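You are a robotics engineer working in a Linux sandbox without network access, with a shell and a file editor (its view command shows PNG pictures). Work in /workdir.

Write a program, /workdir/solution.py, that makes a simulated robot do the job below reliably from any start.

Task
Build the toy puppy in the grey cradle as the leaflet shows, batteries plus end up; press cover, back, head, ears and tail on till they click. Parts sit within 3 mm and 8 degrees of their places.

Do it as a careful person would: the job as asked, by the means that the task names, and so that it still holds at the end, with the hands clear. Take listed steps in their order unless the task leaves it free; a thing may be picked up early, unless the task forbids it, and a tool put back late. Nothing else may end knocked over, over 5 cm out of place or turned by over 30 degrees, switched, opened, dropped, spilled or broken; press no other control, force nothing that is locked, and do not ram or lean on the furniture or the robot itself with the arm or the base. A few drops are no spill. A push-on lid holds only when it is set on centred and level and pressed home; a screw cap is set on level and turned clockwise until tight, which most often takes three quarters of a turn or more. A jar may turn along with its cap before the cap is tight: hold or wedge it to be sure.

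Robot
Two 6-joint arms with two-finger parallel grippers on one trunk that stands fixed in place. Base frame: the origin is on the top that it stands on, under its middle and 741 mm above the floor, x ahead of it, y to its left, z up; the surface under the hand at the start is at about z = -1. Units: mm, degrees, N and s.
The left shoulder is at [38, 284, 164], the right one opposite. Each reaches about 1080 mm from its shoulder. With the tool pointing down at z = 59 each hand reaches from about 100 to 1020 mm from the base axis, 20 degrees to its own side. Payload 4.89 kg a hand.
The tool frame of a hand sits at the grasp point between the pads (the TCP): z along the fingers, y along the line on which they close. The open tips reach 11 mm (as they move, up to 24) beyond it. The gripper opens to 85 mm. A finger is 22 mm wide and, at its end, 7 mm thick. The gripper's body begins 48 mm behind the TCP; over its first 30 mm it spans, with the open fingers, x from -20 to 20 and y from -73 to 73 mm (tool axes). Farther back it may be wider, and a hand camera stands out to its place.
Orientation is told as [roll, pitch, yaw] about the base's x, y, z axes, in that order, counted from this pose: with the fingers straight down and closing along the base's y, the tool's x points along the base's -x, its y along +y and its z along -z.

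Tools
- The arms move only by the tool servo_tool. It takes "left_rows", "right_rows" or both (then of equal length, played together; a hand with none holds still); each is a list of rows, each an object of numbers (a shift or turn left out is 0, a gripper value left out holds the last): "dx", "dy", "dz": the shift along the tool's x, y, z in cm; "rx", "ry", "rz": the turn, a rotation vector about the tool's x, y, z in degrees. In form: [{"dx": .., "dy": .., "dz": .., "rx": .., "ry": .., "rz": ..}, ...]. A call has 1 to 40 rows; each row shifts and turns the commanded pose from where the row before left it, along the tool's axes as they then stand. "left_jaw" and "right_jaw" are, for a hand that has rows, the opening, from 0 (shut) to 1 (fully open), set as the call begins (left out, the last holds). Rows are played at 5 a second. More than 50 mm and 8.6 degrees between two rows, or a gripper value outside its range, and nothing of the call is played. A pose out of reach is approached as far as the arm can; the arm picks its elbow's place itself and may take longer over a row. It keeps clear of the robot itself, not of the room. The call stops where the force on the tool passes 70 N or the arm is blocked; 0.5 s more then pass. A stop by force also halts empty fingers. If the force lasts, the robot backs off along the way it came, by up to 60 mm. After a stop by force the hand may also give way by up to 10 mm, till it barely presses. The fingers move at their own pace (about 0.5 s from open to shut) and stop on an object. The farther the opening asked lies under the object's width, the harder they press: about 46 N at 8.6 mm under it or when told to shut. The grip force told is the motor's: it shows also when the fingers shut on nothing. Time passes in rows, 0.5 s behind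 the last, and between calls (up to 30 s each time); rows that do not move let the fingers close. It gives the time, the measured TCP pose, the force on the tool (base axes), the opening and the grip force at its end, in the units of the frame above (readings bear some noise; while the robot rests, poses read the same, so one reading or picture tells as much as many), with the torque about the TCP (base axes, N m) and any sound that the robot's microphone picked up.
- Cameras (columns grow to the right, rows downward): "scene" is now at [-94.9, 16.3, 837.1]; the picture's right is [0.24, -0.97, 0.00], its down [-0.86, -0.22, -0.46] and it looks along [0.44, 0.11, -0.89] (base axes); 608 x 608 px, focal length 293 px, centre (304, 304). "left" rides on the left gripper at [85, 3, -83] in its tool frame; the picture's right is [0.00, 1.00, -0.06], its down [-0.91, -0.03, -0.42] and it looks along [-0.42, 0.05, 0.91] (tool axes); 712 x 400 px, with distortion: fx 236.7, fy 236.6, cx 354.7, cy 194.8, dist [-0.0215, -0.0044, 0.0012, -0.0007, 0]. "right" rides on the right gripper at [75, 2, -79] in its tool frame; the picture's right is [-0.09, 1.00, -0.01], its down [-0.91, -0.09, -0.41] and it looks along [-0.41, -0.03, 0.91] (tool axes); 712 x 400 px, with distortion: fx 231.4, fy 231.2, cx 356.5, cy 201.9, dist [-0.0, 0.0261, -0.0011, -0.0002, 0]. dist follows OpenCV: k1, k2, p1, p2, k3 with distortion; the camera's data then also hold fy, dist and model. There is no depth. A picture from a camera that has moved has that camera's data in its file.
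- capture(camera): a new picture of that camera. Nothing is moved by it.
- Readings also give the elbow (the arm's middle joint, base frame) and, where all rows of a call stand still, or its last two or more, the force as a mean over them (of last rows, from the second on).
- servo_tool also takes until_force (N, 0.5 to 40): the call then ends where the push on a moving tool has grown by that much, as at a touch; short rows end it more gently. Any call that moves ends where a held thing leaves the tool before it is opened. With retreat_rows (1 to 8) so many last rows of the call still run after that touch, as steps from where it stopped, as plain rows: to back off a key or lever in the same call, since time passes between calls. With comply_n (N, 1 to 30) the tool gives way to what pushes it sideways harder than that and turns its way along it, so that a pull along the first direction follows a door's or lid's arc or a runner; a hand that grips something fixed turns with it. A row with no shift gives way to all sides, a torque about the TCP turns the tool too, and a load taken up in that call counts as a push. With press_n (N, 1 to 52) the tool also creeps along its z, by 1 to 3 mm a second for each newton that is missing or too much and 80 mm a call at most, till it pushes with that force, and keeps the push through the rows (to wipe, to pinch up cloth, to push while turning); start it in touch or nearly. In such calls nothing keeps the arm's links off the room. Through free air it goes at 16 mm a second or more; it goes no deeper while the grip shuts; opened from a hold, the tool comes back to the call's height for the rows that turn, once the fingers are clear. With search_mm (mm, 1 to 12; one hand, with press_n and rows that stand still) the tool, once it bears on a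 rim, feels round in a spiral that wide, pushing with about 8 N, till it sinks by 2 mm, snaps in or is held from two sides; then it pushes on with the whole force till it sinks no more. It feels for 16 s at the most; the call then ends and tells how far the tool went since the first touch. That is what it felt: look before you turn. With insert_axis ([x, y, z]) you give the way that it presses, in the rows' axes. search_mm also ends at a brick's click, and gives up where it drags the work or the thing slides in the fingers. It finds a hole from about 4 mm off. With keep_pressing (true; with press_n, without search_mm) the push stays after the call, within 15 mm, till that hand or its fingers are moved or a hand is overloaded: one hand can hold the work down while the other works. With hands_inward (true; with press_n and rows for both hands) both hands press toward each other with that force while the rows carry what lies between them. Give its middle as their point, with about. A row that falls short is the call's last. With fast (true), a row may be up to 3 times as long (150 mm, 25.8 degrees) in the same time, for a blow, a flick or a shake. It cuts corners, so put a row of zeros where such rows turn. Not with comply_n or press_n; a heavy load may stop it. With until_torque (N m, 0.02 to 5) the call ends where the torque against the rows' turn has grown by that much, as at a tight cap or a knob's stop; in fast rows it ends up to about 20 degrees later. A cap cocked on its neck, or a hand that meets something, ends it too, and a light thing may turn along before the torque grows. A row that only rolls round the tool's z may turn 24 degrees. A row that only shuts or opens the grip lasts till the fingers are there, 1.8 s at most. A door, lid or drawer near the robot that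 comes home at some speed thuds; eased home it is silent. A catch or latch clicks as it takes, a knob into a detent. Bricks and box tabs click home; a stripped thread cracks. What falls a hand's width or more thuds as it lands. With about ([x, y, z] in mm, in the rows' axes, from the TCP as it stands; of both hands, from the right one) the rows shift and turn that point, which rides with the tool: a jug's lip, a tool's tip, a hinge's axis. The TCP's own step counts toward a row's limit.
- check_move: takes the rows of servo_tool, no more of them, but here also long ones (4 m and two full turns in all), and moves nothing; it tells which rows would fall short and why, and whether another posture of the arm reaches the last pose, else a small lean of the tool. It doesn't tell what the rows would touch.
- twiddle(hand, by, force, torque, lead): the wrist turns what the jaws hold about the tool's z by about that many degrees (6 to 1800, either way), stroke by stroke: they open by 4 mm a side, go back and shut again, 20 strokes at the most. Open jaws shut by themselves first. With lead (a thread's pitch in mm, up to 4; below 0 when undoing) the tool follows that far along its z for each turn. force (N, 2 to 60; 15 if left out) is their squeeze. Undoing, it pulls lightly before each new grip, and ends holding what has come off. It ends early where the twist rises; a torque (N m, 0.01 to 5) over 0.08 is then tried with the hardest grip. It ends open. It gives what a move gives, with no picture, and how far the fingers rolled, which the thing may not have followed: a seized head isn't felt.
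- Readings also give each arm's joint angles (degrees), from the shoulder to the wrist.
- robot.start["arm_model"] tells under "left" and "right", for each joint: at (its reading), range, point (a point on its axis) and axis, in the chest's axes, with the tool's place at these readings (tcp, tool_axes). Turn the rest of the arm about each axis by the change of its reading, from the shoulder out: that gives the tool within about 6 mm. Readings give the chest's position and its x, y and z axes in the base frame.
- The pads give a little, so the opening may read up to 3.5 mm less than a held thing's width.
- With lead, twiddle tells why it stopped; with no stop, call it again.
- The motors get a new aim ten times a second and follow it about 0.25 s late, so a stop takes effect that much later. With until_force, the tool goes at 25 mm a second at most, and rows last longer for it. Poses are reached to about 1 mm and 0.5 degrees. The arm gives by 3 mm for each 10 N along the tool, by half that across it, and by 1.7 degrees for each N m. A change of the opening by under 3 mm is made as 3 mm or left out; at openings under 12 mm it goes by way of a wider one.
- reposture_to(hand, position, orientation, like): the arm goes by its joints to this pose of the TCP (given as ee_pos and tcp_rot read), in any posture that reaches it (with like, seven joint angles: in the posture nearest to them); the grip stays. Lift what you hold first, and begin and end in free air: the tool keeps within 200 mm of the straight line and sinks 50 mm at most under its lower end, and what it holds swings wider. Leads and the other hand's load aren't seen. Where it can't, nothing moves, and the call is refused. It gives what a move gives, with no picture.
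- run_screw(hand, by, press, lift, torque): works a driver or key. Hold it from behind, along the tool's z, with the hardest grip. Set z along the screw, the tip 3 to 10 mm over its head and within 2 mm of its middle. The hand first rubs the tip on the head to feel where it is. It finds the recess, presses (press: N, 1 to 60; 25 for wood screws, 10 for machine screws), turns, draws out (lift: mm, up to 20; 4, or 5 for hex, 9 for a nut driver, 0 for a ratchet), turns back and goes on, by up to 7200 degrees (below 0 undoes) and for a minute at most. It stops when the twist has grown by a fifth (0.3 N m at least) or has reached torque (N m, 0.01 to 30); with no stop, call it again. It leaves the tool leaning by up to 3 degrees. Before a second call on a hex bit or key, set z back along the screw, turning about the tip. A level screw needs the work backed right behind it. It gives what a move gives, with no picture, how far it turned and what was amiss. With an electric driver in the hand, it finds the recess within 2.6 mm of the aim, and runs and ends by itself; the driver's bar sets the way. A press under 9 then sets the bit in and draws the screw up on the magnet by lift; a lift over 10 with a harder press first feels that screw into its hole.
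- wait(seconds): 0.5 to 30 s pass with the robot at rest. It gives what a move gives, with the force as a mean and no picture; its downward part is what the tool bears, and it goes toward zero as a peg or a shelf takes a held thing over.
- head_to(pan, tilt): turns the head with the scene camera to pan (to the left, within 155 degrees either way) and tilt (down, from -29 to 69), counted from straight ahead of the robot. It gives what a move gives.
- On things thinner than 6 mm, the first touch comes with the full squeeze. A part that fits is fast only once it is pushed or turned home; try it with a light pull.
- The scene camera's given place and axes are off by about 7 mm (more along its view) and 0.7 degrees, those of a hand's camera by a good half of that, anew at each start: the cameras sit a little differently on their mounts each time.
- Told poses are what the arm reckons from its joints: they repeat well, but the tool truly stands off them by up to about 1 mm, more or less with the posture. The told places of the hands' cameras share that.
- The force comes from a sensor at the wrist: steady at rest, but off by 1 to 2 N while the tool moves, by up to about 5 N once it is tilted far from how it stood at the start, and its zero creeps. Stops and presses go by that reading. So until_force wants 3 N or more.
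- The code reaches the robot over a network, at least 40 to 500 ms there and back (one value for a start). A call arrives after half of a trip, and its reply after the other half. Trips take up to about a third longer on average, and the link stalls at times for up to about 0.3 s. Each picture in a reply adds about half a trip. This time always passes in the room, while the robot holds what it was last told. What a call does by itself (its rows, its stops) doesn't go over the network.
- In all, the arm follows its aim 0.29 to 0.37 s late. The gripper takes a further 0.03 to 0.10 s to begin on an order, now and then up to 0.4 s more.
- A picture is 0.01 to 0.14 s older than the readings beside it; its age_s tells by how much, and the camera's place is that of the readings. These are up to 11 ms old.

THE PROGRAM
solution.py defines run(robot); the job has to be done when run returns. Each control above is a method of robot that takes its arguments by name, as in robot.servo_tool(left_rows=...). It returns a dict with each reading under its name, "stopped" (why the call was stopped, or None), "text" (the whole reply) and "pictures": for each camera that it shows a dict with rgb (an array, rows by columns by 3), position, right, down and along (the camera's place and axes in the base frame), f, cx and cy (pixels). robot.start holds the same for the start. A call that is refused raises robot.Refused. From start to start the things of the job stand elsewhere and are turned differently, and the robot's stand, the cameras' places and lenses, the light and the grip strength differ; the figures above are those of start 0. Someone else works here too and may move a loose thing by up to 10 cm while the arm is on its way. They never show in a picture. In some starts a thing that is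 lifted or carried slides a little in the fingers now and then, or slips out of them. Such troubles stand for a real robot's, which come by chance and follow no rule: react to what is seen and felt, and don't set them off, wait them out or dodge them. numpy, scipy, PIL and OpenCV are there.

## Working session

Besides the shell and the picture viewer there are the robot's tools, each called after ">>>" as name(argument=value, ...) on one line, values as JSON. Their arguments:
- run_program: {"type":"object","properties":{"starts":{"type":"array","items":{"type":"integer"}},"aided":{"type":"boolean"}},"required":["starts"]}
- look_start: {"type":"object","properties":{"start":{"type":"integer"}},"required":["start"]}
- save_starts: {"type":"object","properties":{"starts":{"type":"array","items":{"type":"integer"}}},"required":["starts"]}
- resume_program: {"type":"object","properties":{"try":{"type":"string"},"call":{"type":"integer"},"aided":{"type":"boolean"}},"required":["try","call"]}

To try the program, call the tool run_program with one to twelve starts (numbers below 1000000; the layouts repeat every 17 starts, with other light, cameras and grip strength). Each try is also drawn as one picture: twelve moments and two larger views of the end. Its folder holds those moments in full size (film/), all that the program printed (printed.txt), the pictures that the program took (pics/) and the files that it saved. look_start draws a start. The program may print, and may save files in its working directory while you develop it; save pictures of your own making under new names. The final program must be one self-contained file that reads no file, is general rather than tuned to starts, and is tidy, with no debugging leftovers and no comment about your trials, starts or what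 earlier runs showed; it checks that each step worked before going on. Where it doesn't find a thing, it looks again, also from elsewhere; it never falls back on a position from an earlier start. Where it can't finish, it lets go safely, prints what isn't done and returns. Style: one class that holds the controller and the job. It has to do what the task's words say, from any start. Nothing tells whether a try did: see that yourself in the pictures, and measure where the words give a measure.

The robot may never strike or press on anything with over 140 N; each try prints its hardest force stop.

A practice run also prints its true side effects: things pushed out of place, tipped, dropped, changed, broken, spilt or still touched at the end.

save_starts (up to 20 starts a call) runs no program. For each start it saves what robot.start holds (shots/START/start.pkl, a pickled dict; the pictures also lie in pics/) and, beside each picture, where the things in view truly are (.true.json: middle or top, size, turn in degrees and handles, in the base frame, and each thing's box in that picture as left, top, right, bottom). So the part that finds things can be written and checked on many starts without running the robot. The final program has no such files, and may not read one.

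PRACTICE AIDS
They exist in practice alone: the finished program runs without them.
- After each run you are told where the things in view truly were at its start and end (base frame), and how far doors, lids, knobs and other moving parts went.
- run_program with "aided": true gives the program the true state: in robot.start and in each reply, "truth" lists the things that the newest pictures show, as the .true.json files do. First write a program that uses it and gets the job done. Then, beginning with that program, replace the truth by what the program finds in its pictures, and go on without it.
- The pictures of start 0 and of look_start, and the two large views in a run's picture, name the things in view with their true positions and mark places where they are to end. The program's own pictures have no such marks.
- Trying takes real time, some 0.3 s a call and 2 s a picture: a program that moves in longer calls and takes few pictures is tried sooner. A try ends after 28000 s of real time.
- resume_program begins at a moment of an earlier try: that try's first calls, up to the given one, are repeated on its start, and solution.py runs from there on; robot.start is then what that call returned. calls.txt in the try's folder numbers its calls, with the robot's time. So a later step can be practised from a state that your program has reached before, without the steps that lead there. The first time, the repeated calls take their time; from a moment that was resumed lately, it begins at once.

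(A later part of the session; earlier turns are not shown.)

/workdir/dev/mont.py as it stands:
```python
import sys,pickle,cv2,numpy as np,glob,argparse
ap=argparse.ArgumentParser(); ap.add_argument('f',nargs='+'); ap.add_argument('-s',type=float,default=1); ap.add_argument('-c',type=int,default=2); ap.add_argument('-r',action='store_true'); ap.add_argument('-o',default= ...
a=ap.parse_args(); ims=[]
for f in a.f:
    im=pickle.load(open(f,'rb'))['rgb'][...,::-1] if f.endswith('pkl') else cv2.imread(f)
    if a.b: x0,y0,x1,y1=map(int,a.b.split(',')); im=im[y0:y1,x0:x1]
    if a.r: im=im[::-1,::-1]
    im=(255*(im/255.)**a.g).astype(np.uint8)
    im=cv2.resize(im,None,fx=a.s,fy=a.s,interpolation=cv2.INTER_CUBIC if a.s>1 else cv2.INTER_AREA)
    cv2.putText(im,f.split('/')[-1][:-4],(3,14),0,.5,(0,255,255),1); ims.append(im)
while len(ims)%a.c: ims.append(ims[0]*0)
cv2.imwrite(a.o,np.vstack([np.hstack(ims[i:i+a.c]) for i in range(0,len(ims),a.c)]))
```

```bash
cd /workdir; grep -n -v "stop None" runs/004_start0/printed.txt | cut -c1-260; R=runs/004_start0; python3 dev/mont.py $R/s*bellyshell*.pkl -c 3 -s 0.9 -g 0.8
```

```text
5:[ 285.9 -158.4  391. ] [ 0.6713  0.4295 -0.6041] [-0.0034 -0.8132 -0.5819]
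9:jaw 0 0.0 36.7 [0.3, 0.3, 0.2]
25:jaw 80 76.3 0.0 [39.4, 20.6, 8.4]
29:go left [334.  317.   67.6] err [ 1.5  0.5 15.6] [ 0.3 -0.2  0.1] F [1.0, 0.4, 2.6] w 65.2 stop stopped in row 8 (left hand): the force on the tool changed by as much as was asked; the commanded pose now lies on the row's line, as far along as the tool got 
30:jaw 0 26.6 45.4 [1.2, 0.0, 3.2]
44:go left [334.  317.   77.6] err [ 0.4 -0.9  7.4] [-0.1  0.2  0. ] F [-0.2, 0.1, 1.7] w 24.8 stop stopped in row 6 (left hand): the force on the tool passed its limit at 70 N (the readings are from after the stop); the commanded pose is now the measured one 
45:go left [334.  317.   66.6] err [ 0.5 -0.9 18.4] [0. 0. 0.] F [0.7, 0.1, 0.8] w 24.8 stop stopped in row 2 (left hand): the force on the tool changed by as much as was asked; the commanded pose now lies on the row's line, as far along as the tool got [] [-6
46:jaw 65 65.5 0.2 [0.4, 0.3, 0.5]
51:jaw 0 56.5 45.9 [-0.1, -0.6, 4.3]
52:go left [394. 412. 220.] err [  0.3  -0.9 -28.3] [ 0.2 -0.1  0.2] F [0.1, 0.0, 0.0] w 0.0 stop stopped in row 5 (left hand): the held thing left the tool; the commanded pose is now the measured one [] [-22.0, -23.2, 0.0, 131.2, 108.2, 90.1, -89.8] t 115.1
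65:go left [394.  412.   59.8] err [ 0.8  0.5 27.4] [-0.   0.3  0. ] F [-0.3, 0.6, 2.6] w 5.8 stop stopped in row 7 (left hand): the force on the tool passed its limit at 99 N (the readings are from after the stop); the commanded pose is now the measured one [
66:go left [394.  412.   48.8] err [ 0.8  0.5 38.3] [0.1 0.3 0. ] F [0.4, 0.2, 1.8] w 6.1 stop stopped in row 2 (left hand): the force on the tool changed by as much as was asked; the commanded pose now lies on the row's line, as far along as the tool got [] [
67:jaw 80 80.3 0.1 [0.4, 0.2, 0.5]
72:jaw 0 47.9 45.8 [0.4, 0.0, 0.4]
88:jaw 75 75.2 0.1 [0.9, 0.3, 1.0]
96:[275.7 152.9 397.7] [ 0.6525 -0.4266 -0.6263] [ 0.0742  0.8585 -0.5076]
100:jaw 0 13.7 45.5 [0.4, 0.4, 0.0]
115:go right [ 464.  -125.    59.2] err [0.7 0.3 1.3] [-0.3 -0.  -0.2] F [0.0, -0.3, 0.8] w 13.7 stop stopped in row 4 (right hand): the force on the tool changed by as much as was asked; the commanded pose now lies on the row's line, as far along as the tool 
116:jaw 35 35.3 0.1 [-0.1, -0.4, 0.4]
121:jaw 0 18.0 46.2 [0.4, 0.2, 0.1]
136:go right [ 285.  -132.    80.9] err [0.1 0.2 1.9] [-0.1 -0.1  0. ] F [-0.1, -0.4, 0.3] w 17.6 stop stopped in row 4 (right hand): the force on the tool changed by as much as was asked; the commanded pose now lies on the row's line, as far along as the tool
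137:jaw 45 45.7 0.1 [0.2, -0.5, -0.1]
142:jaw 0 18.0 45.4 [0.6, -0.5, 0.7]
157:go right [ 363.  -178.    80.9] err [ 0.7 -0.4  1.4] [-0.3  0.  -0.1] F [0.0, 0.1, 0.5] w 17.6 stop stopped in row 4 (right hand): the force on the tool changed by as much as was asked; the commanded pose now lies on the row's line, as far along as the too
158:jaw 45 45.7 0.0 [0.5, -0.3, 0.1]
163:jaw 0 31.3 45.7 [0.8, 0.3, 0.0]
179:jaw 50 50.4 0.3 [-0.7, -0.4, 0.1]
184:jaw 0 22.3 45.8 [0.5, -0.7, 0.1]
199:go right [ 432. -200.   33.] err [0.5 0.1 3.1] [0.1 0.1 0. ] F [0.6, -0.2, 0.8] w 22.0 stop stopped in row 4 (right hand): the force on the tool changed by as much as was asked; the commanded pose now lies on the row's line, as far along as the tool got []
200:jaw 40 40.0 0.0 [0.3, -0.1, -0.1]
205:jaw 0 11.9 45.7 [-0.3, 0.0, 0.0]
220:go right [ 286.  -241.    37.2] err [ 0.2 -0.5  0.4] [ 0.1 -0.2 -0.3] F [-0.3, -0.8, 0.5] w 11.9 stop stopped in row 4 (right hand): the force on the tool changed by as much as was asked; the commanded pose now lies on the row's line, as far along as the t
221:jaw 30 30.2 0.0 [-0.4, -1.0, 0.4]
226:jaw 0 15.5 45.8 [-0.2, -0.3, 0.5]
241:go right [ 377.  -268.    38.1] err [0.5 0.1 3.9] [-0.2  0.4  0.4] F [0.4, -0.4, 0.3] w 14.8 stop stopped in row 4 (right hand): the force on the tool changed by as much as was asked; the commanded pose now lies on the row's line, as far along as the tool 
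242:jaw 35 35.6 0.1 [0.1, 0.0, 0.2]
```

View /workdir/v/a.png

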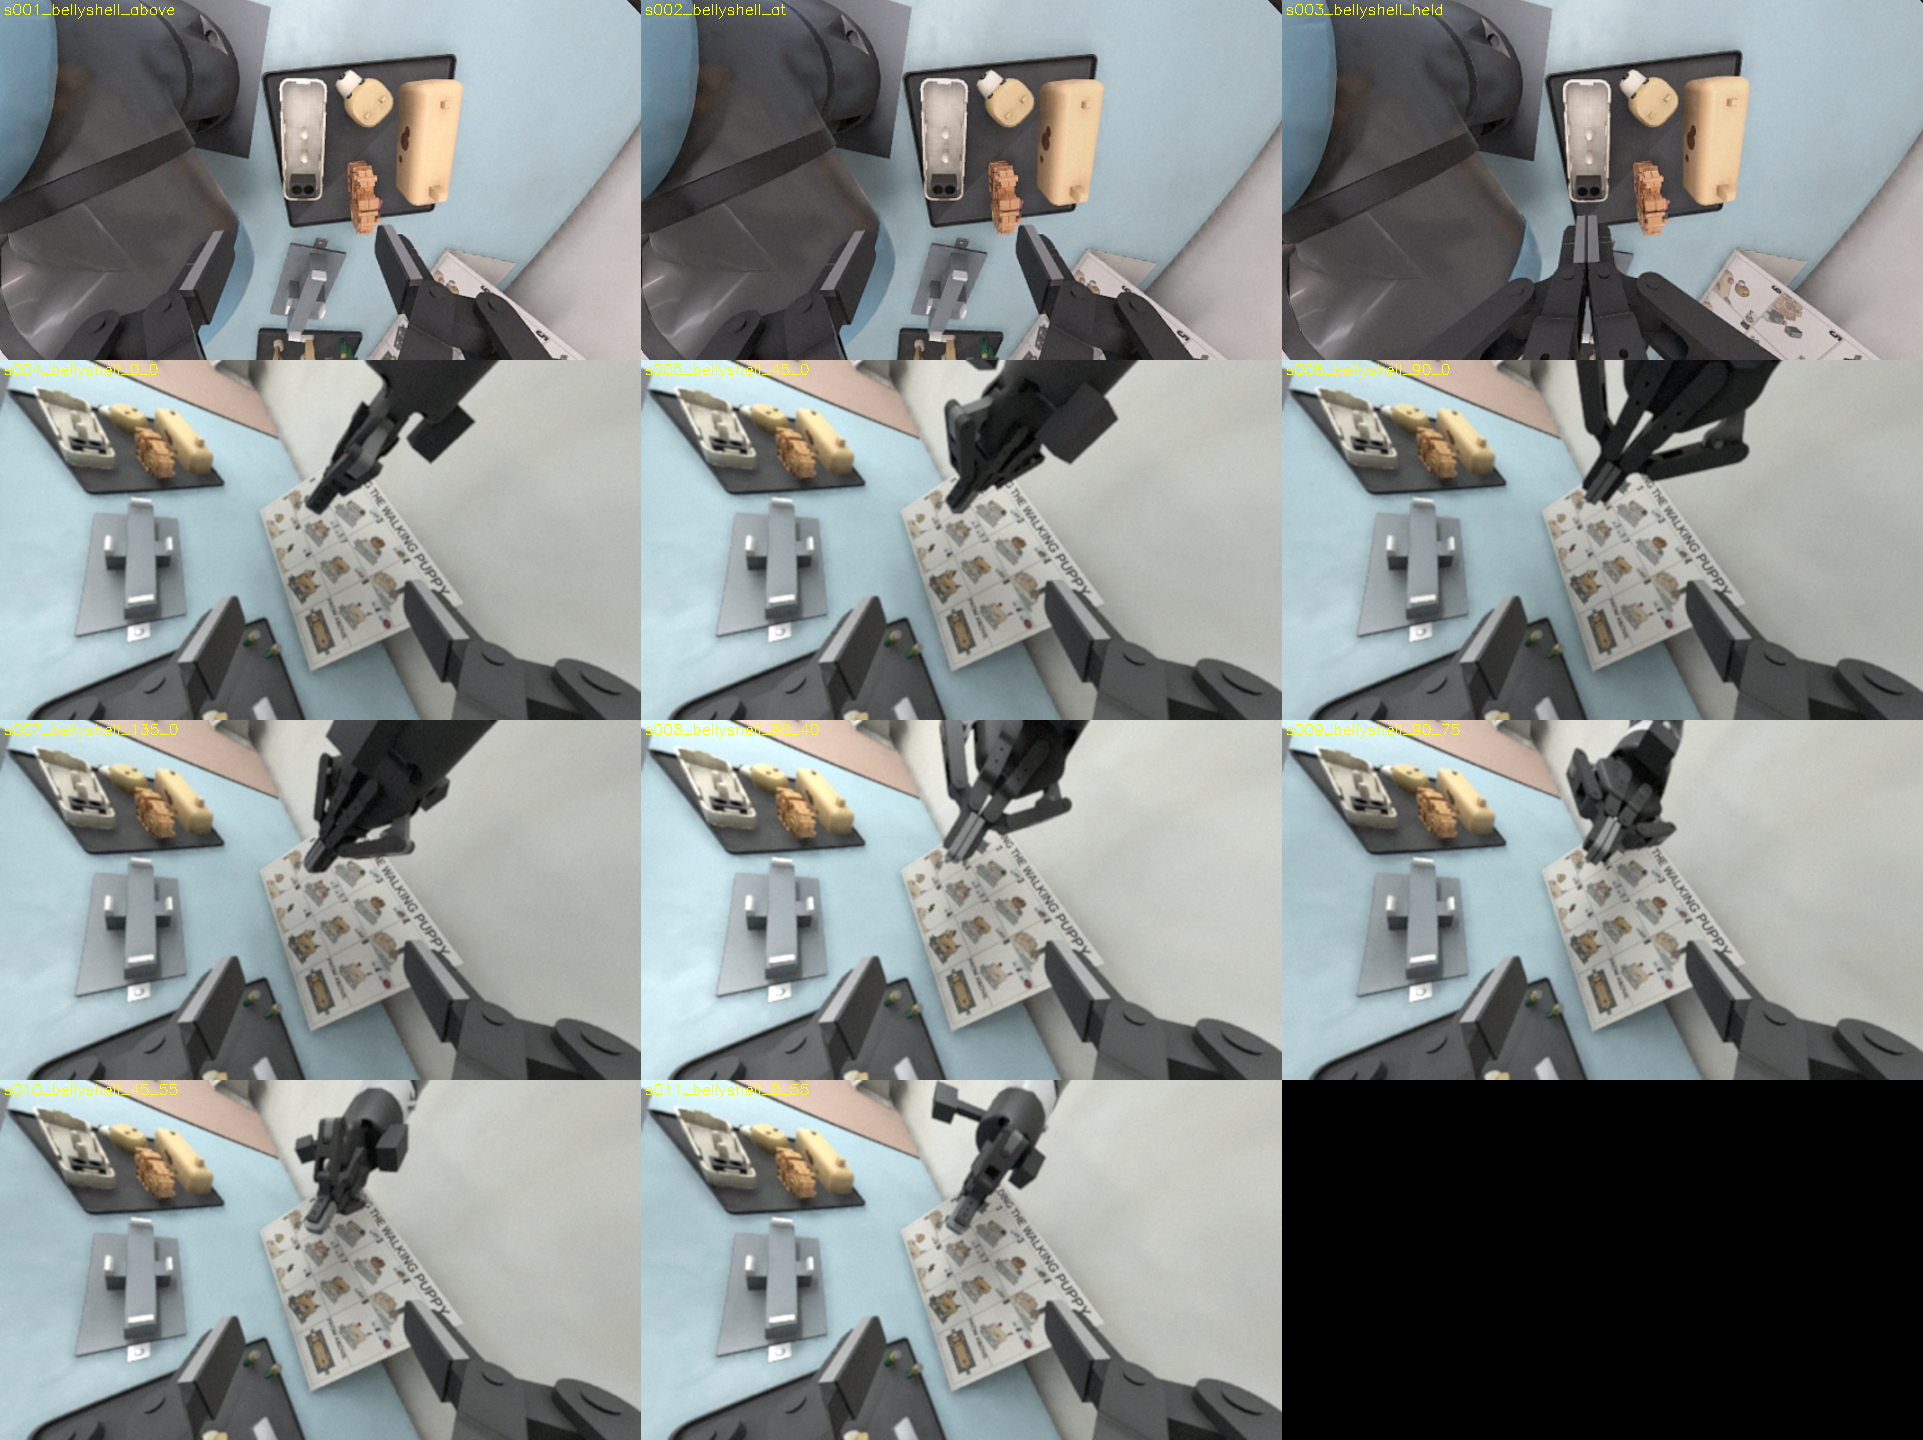

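```bash
cd /workdir; sed -n '1,12p;20,32p;47,53p' runs/004_start0/printed.txt | cut -c1-330; R=runs/004_start0; python3 dev/mont.py $R/s*gearbox*.pkl -c 4 -s 1.3 -g 0.8 -b 180,0,540,400;  python3 dev/mont.py $R/s*puppyhead*.pkl $R/s*backshell_at* -c 4 -s 1.3 -g 0.8 -b 180,0,540,400 -o v/b.png
```

```text
go left [350. 350. 330.] err [ 0.3 -0.3 -0.4] [-0.1  0.   0. ] F [0.0, 0.0, -0.2] w 85.3 stop None [] [-13.1, -31.6, 0.0, 114.9, 83.3, 89.9, -13.1] t 2.1
go right [ 330. -200.  330.] err [-0.7 -0.5 -0.1] [-0.1 -0.2  0. ] F [0.3, 0.2, 0.3] w 85.3 stop None [] [16.6, -23.7, 0.0, 111.0, 87.3, 90.2, 56.6] t 4.4
go right [ 330. -200.  330.] err [ 1.   0.2 -0.4] [ 0.   0.3 -0.1] F [0.2, -0.5, -0.5] w 85.3 stop None [] [16.5, -23.3, 0.0, 110.7, 87.1, 89.9, 106.6] t 6.5
go right [ 370. -120.  300.] err [-13.3 -25.8   9.9] [-25.9  21.4   0. ] F [1.8, 0.5, 1.4] w 85.3 stop None [] [-15.1, -46.1, 0.0, 158.5, 163.7, 30.7, 105.1] t 9.3
[ 285.9 -158.4  391. ] [ 0.6713  0.4295 -0.6041] [-0.0034 -0.8132 -0.5819]
go left [232. 371. 220.] err [ 2.7 -0.5  2.7] [ 0.1 -0.3  1.6] F [-0.2, 0.3, 0.6] w 80.3 stop None [] [-31.9, -58.7, 0.0, 137.0, 78.6, 89.9, -107.3] t 12.4
go left [232.  371.  104.8] err [  2.6  -0.5 118. ] [ 0.2 -0.3  1.7] F [0.3, 0.3, 0.4] w 80.3 stop None [] [-31.9, -58.6, 0.0, 136.9, 78.6, 90.0, -107.1] t 13.4
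go left [232.  371.   34.8] err [  2.6  -0.5 188. ] [ 0.2 -0.3  1.7] F [0.3, 0.2, 0.4] w 80.3 stop None [] [-31.9, -58.6, 0.0, 136.9, 78.6, 90.0, -107.1] t 14.7
jaw 0 0.0 36.7 [0.3, 0.3, 0.2]
go left [232. 371. 220.] err [0.4 0.2 0.1] [0.  0.3 0.2] F [0.0, 0.5, 0.6] w 0.0 stop None [] [-32.3, -58.8, 0.0, 137.3, 78.3, 90.1, -109.1] t 17.9
go left [453.9  83.5 276.5] err [-0.2 -0.1  0.5] [-0.2 -0.1 -0.2] F [0.5, 0.5, 0.2] w 0.0 stop None [] [25.4, 1.8, 0.0, 98.5, 100.5, 89.9, -14.8] t 21.2
go left [440.4 -25.1 288.6] err [1.3 0.6 0. ] [0.1 0.  0.3] F [-0.2, 0.2, -0.2] w 0.0 stop None [] [36.2, 11.1, 0.0, 86.2, 97.3, 90.1, -3.5] t 23.4
go left [440.4 -25.1 288.6] err [ 0.2 -0.2 -0.2] [0.1 0.1 0.1] F [0.2, -0.1, 0.2] w 0.0 stop None [] [36.2, 11.1, 0.0, 86.3, 97.3, 90.0, -3.7] t 43.3
go left [453.9  83.5 276.5] err [-0.1  0.2 -0.7] [-0.2  0.2  0. ] F [0.1, 0.5, 0.4] w 0.0 stop None [] [25.4, 2.0, 0.0, 98.4, 100.3, 89.8, -14.6] t 44.7
go left [232. 371. 220.] err [-1.  -0.8  0. ] [ 0.1 -0.3  0.1] F [0.8, 0.0, 0.6] w 0.0 stop None [] [-32.8, -59.8, 0.0, 137.4, 77.9, 89.9, -109.7] t 47.5
go left [232.  371.   44.8] err [-8.000e-01 -1.000e-01  1.296e+02] [ 0.2 -0.1  0.2] F [0.1, 0.3, 0.5] w 0.0 stop None [] [-32.5, -61.0, 0.0, 144.2, 83.3, 90.1, -109.3] t 48.9
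go left [232.  371.   33.8] err [-7.000e-01 -1.000e-01  1.396e+02] [ 0.2 -0.1  0.2] F [0.0, -0.2, 0.4] w 0.0 stop None [] [-32.5, -61.1, 0.0, 144.4, 83.4, 90.1, -109.4] t 51.0
jaw 80 76.3 0.0 [39.4, 20.6, 8.4]
go left [232. 371. 220.] err [-9.5 -6.7 -4.4] [ 0.8 -1.6  0.3] F [2.7, 0.4, 1.7] w 81.4 stop None [] [-33.0, -63.4, 0.0, 138.6, 76.9, 89.8, -109.7] t 58.6
go left [334. 317. 220.] err [-0.4  0.7 -0.5] [-0.2 -0.1  0.2] F [0.7, 0.5, 0.1] w 64.8 stop None [] [-7.0, -32.5, 0.0, 131.4, 99.0, 89.8, -76.8] t 60.2
go left [334.  317.  137.6] err [ 0.4 -0.1  1.1] [0.2 0.1 0.1] F [-0.1, 0.2, 0.5] w 64.8 stop None [] [-6.4, -27.5, 0.0, 141.6, 114.0, 90.2, -76.3] t 61.6
go left [334.  317.   67.6] err [ 1.5  0.5 15.6] [ 0.3 -0.2  0.1] F [1.0, 0.4, 2.6] w 65.2 stop stopped in row 8 (left hand): the force on the tool changed by as much as was asked; the commanded pose now lies on the row's line, as far along as the tool got [] [-6.4, -20.9, 0.0, 148.0, 127.3, 90.3, -76.3] t 65.5
jaw 0 26.6 45.4 [1.2, 0.0, 3.2]
go left [334. 317. 220.] err [-0.3  0.9 -0.3] [-0.1  0.1 -0.3] F [0.5, 0.4, -0.3] w 26.3 stop None [] [-6.9, -32.4, 0.0, 131.3, 98.8, 89.9, -77.3] t 69.4
go left [440.4  70.9 300.4] err [0.6 0.1 0.3] [0.1 0.2 0. ] F [-0.1, -0.1, -0.6] w 24.8 stop None [] [27.4, 1.4, 0.0, 95.3, 96.5, 89.9, -12.6] t 72.2
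go left [334. 317. 220.] err [-0.1  0.1 -0.1] [-0.1 -0.  -0. ] F [0.6, 0.1, 0.3] w 65.5 stop None [] [-6.7, -32.3, 0.0, 131.3, 99.0, 89.9, -76.7] t 104.6
go left [394. 412. 220.] err [0.7 0.9 0.1] [-0.   0.3 -0.3] F [0.3, -0.5, 0.4] w 80.6 stop None [] [-22.3, -24.1, 0.0, 127.3, 102.9, 90.1, -90.6] t 106.0
go left [394.  412.  119.8] err [-0.6 -0.6  0.4] [ 0.2 -0.   0.2] F [0.2, 0.2, 0.8] w 80.3 stop None [] [-22.1, -17.4, 0.0, 139.4, 122.1, 90.2, -89.9] t 107.4
go left [394.  412.   49.8] err [ 0.6 -0.4 -0.1] [-0.3 -0.1  0.2] F [0.7, 0.0, 0.6] w 80.3 stop None [] [-22.5, -7.2, 0.0, 145.8, 138.6, 89.7, -90.3] t 111.3
jaw 0 56.5 45.9 [-0.1, -0.6, 4.3]
go left [394. 412. 220.] err [  0.3  -0.9 -28.3] [ 0.2 -0.1  0.2] F [0.1, 0.0, 0.0] w 0.0 stop stopped in row 5 (left hand): the held thing left the tool; the commanded pose is now the measured one [] [-22.0, -23.2, 0.0, 131.2, 108.2, 90.1, -89.8] t 115.1
go left [453.9  83.5 270.5] err [-0.6  0.1  0.1] [ 0.4 -0.2 -0.1] F [0.7, 0.4, -0.1] w 0.0 stop None [] [25.7, 2.1, 0.0, 99.1, 101.2, 90.4, -14.3] t 118.0
```

View /workdir/v/a.png

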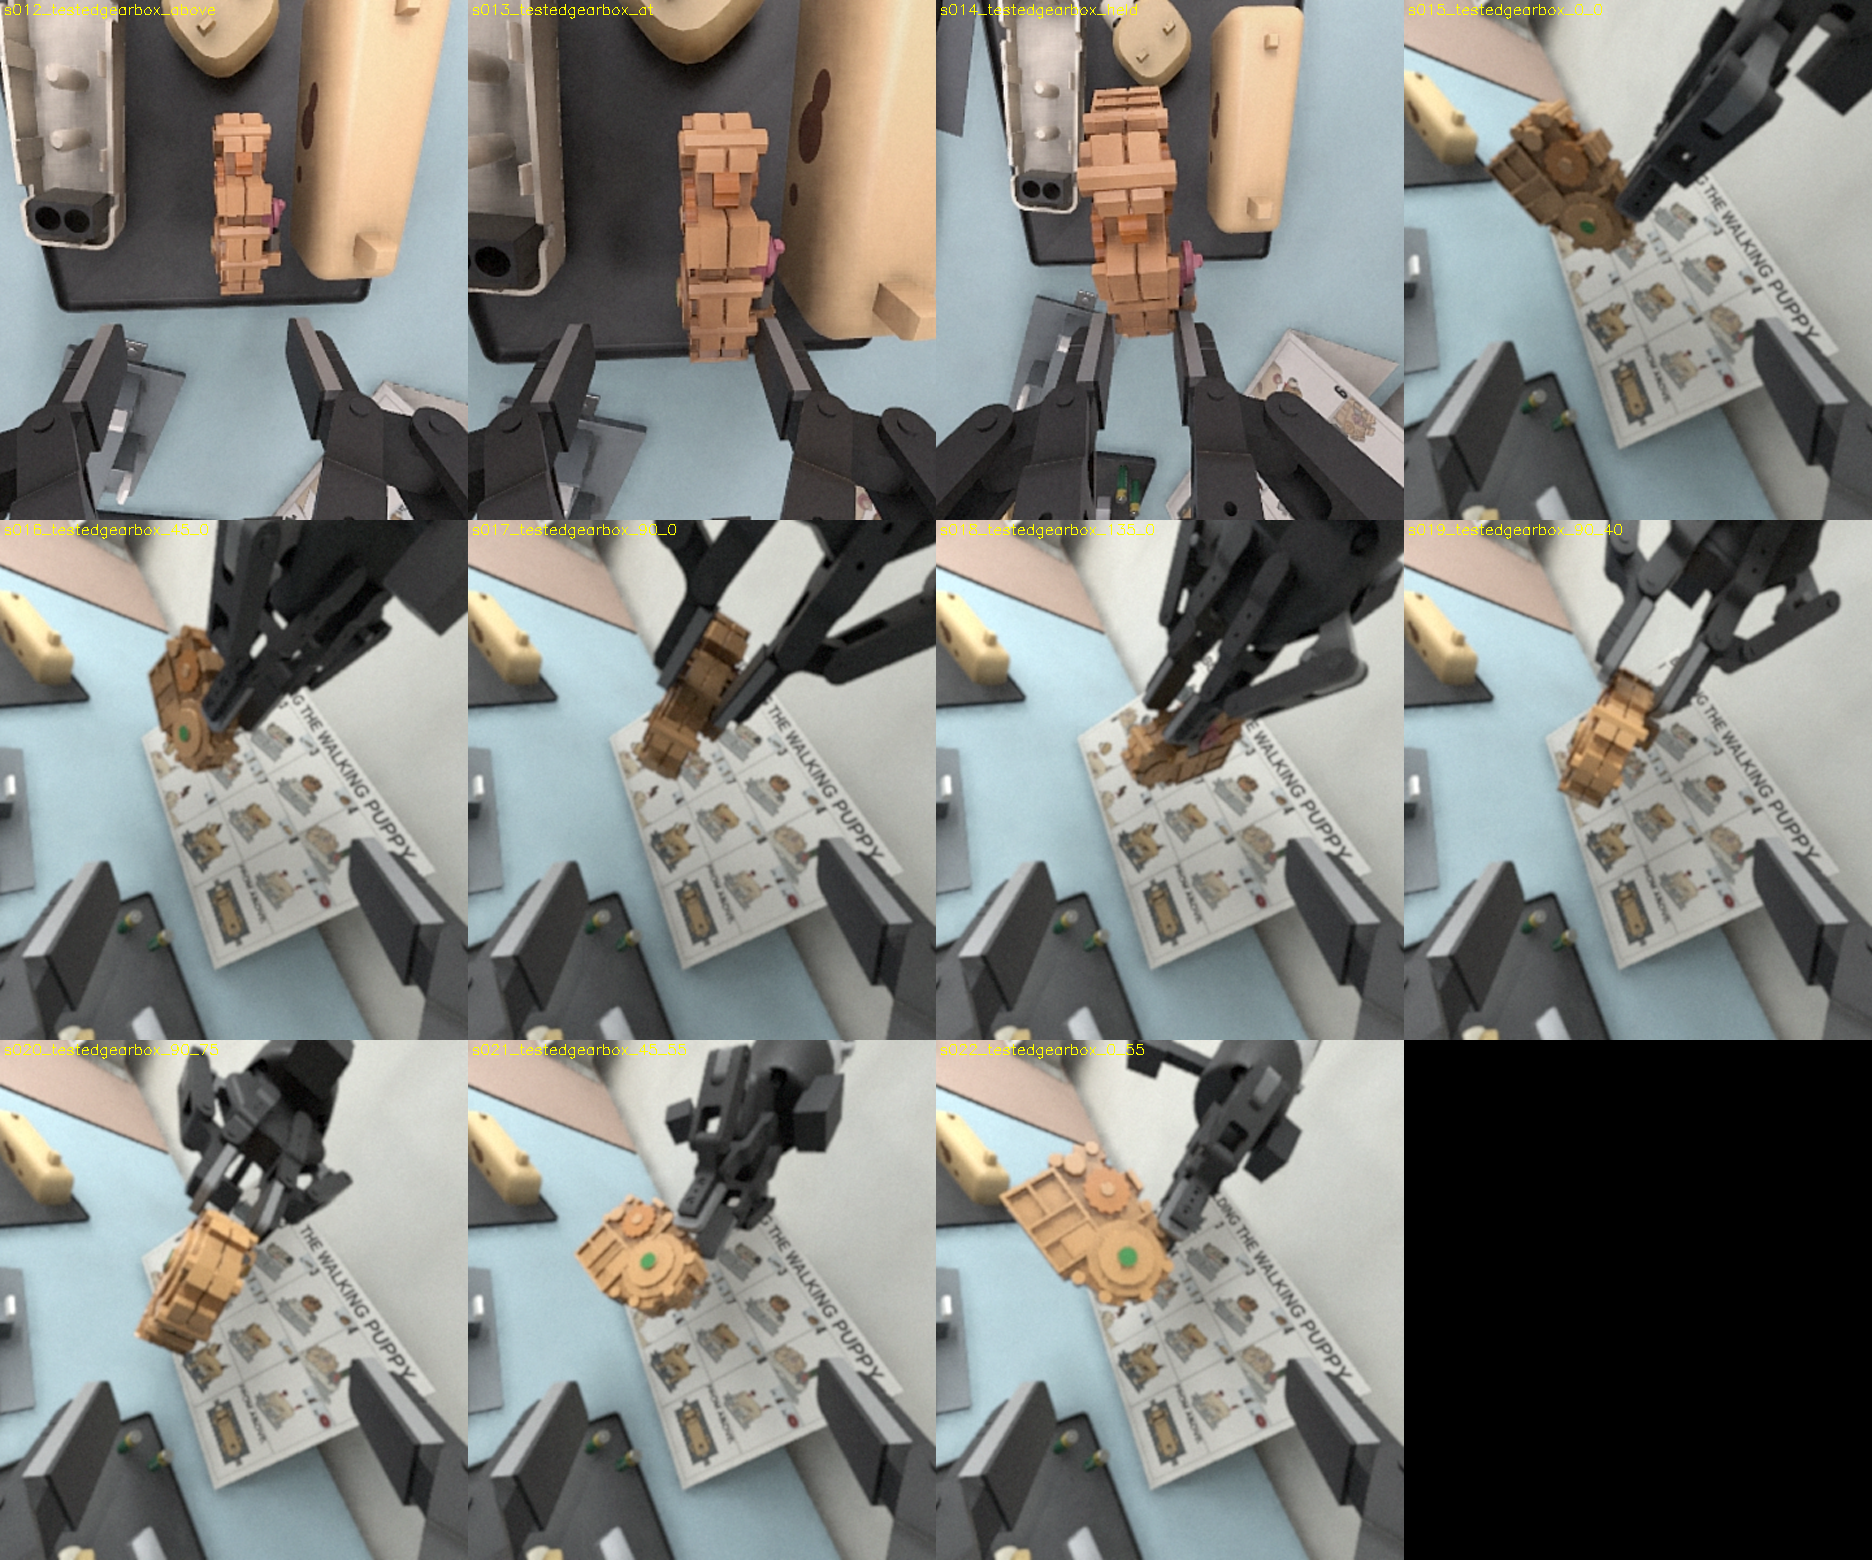

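View /workdir/v/b.png

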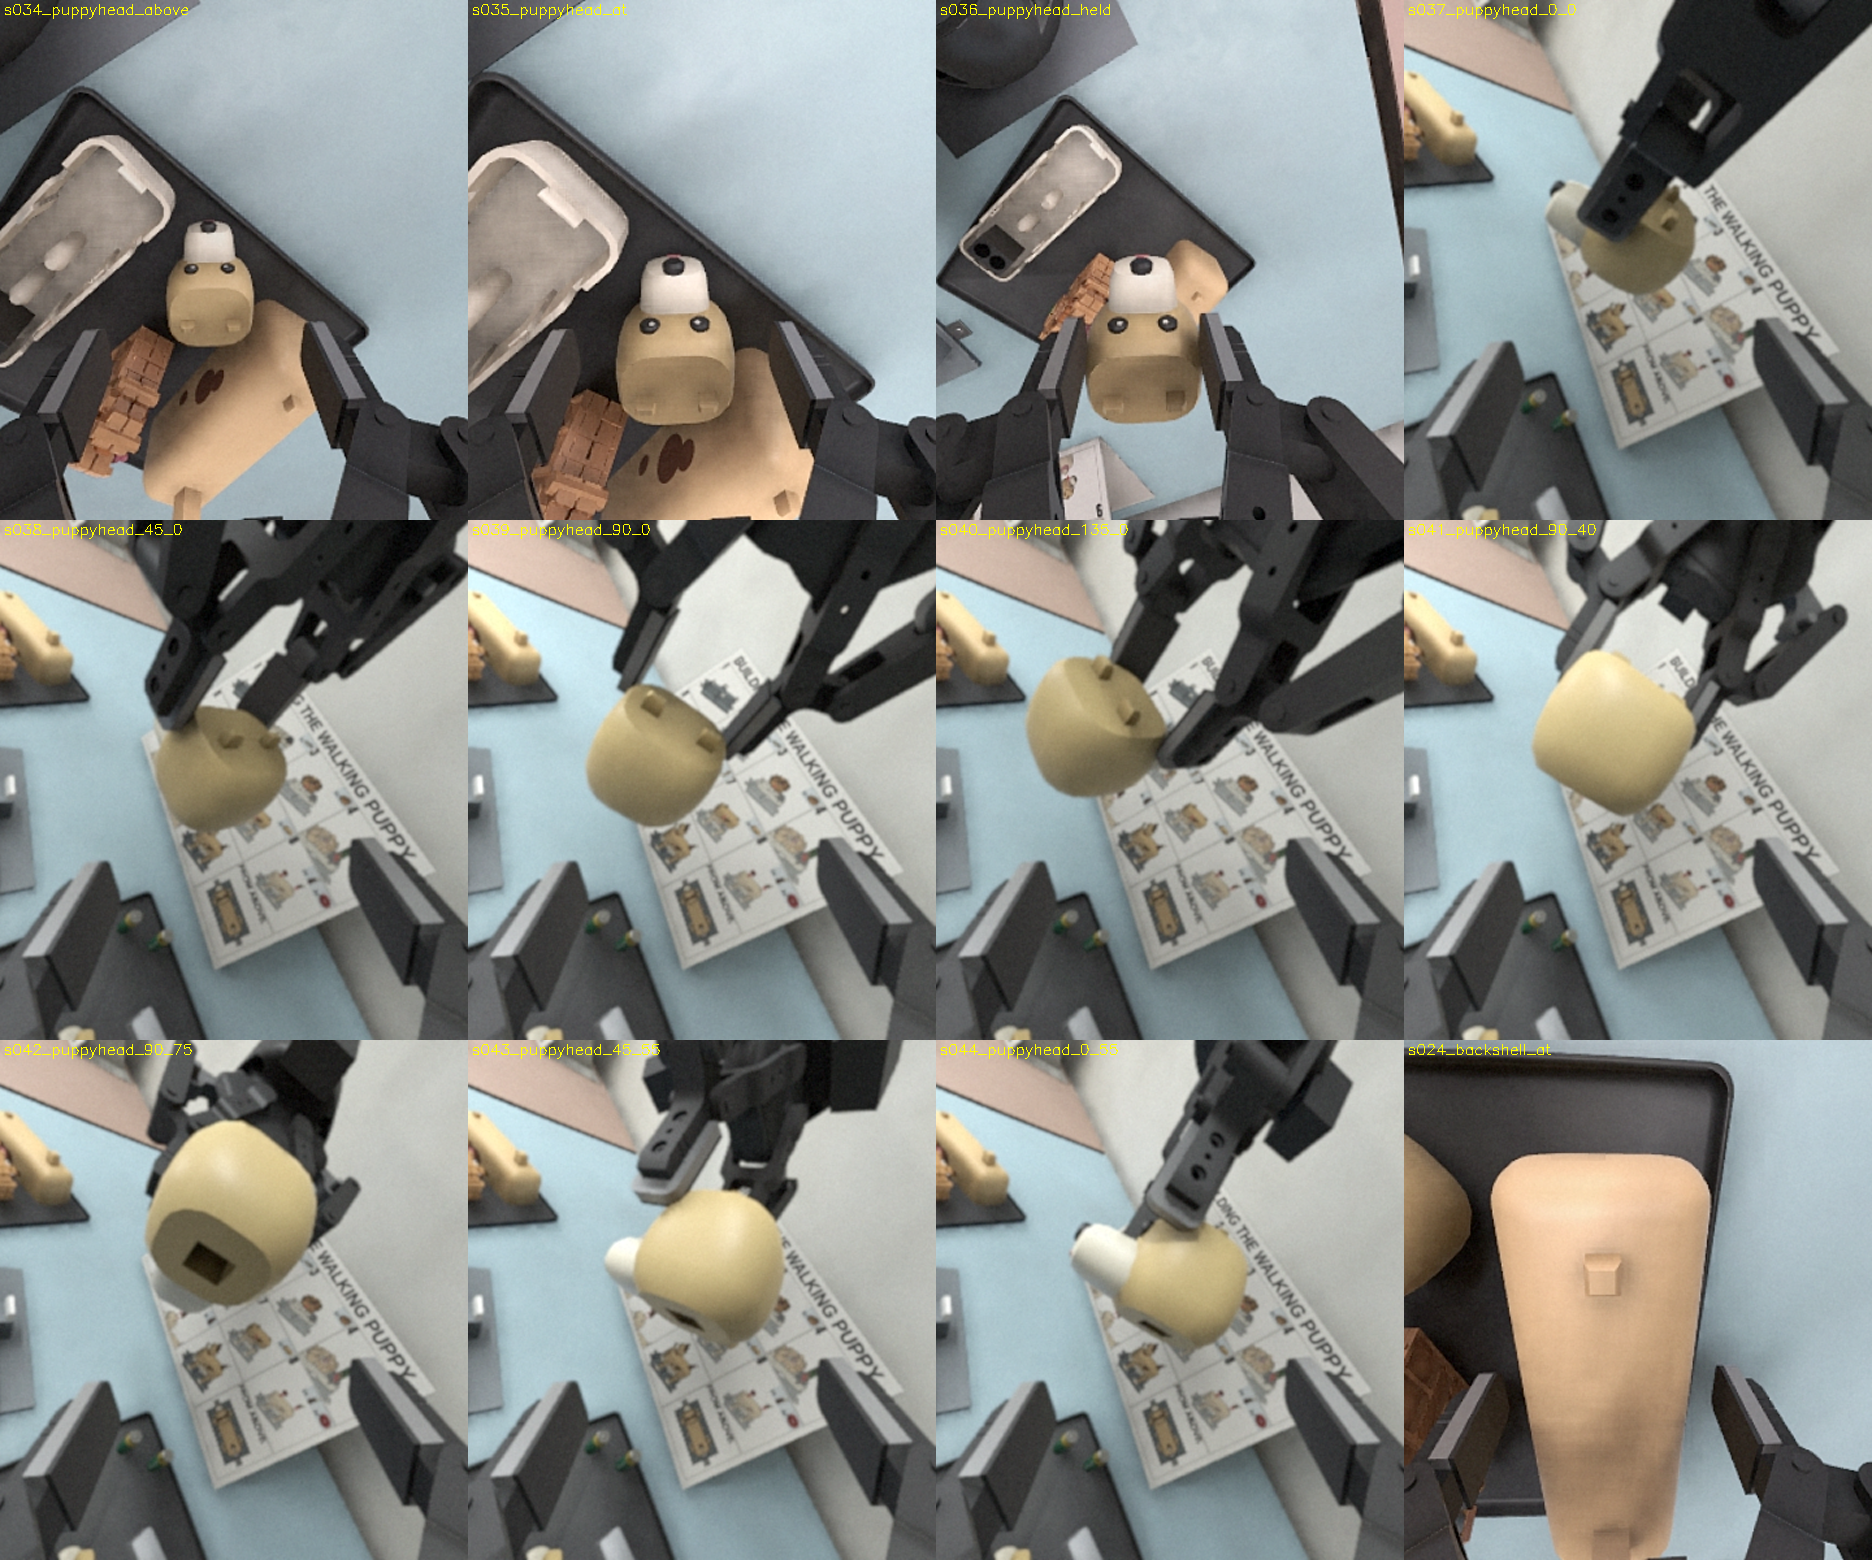

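```bash
cd /workdir; cat > dev/tr.py <<'EOF'
import sys,pickle,glob
prev={}
for f in sorted(glob.glob(sys.argv[1]+'/s*.pkl')):
    p=pickle.load(open(f,'rb')); cnt={}
    for t in p.get('truth') or []:
        cnt[t['name']]=cnt.get(t['name'],0)+1; k=(t['name'],cnt[t['name']]); v=(t['centre'],t['yaw'],t['tilt'])
        if k in prev and prev[k]!=v and (len(sys.argv)<3 or any(a in k[0] for a in sys.argv[2:])): print(f.split('/')[-1],k,v)
        prev[k]=v
EOF
python3 dev/tr.py runs/004_start0 gearbox back;  R=runs/004_start0; python3 dev/mont.py $R/s*leftleg*.pkl $R/s*rightleg_at* -c 4 -s 1.3 -g 0.8 -b 180,0,540,360;  python3 dev/mont.py $R/s*ear_*.pkl $R/s*tail* $R/s*cover_{held,90_75,45_55,0_55}* $R/s*collar_{held,90_75,45_55,0_55}* -c 6 -s 1.2 -g 0.8 -b 230,30,490,310 -o v/b.png
```

```text
s012_testedgearbox_above.pkl ('tested gearbox', 1) ([344.0, 353.0, 41.0], 21.0, 0)
s014_testedgearbox_held.pkl ('tested gearbox', 1) ([324.0, 353.0, 179.0], 23.0, 23)
s015_testedgearbox_0_0.pkl ('tested gearbox', 1) ([403.0, -9.0, 271.0], 49.0, 24)
s016_testedgearbox_45_0.pkl ('tested gearbox', 1) ([430.0, 0.0, 271.0], 5.0, 23)
s017_testedgearbox_90_0.pkl ('tested gearbox', 1) ([414.0, -39.0, 307.0], -41.0, 24)
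s018_testedgearbox_135_0.pkl ('tested gearbox', 1) ([465.0, -39.0, 271.0], -86.0, 24)
s019_testedgearbox_90_40.pkl ('tested gearbox', 1) ([403.0, -52.0, 288.0], -37.0, 18)
s020_testedgearbox_90_75.pkl ('tested gearbox', 1) ([389.0, -71.0, 283.0], -35.0, 52)
s021_testedgearbox_45_55.pkl ('tested gearbox', 1) ([414.0, -20.0, 253.0], -6.0, 36)
s022_testedgearbox_0_55.pkl ('tested gearbox', 1) ([393.0, -20.0, 274.0], 48.0, 53)
s023_backshell_above.pkl ('tested gearbox', 1) ([331.0, 354.0, 43.0], 18.0, 23)
s024_backshell_at.pkl ('tested gearbox', 1) ([332.0, 349.0, 43.0], 23.0, 23)
s025_backshell_held.pkl ('back shell', 1) ([389.0, 409.0, 44.0], 116.0, 0)
```

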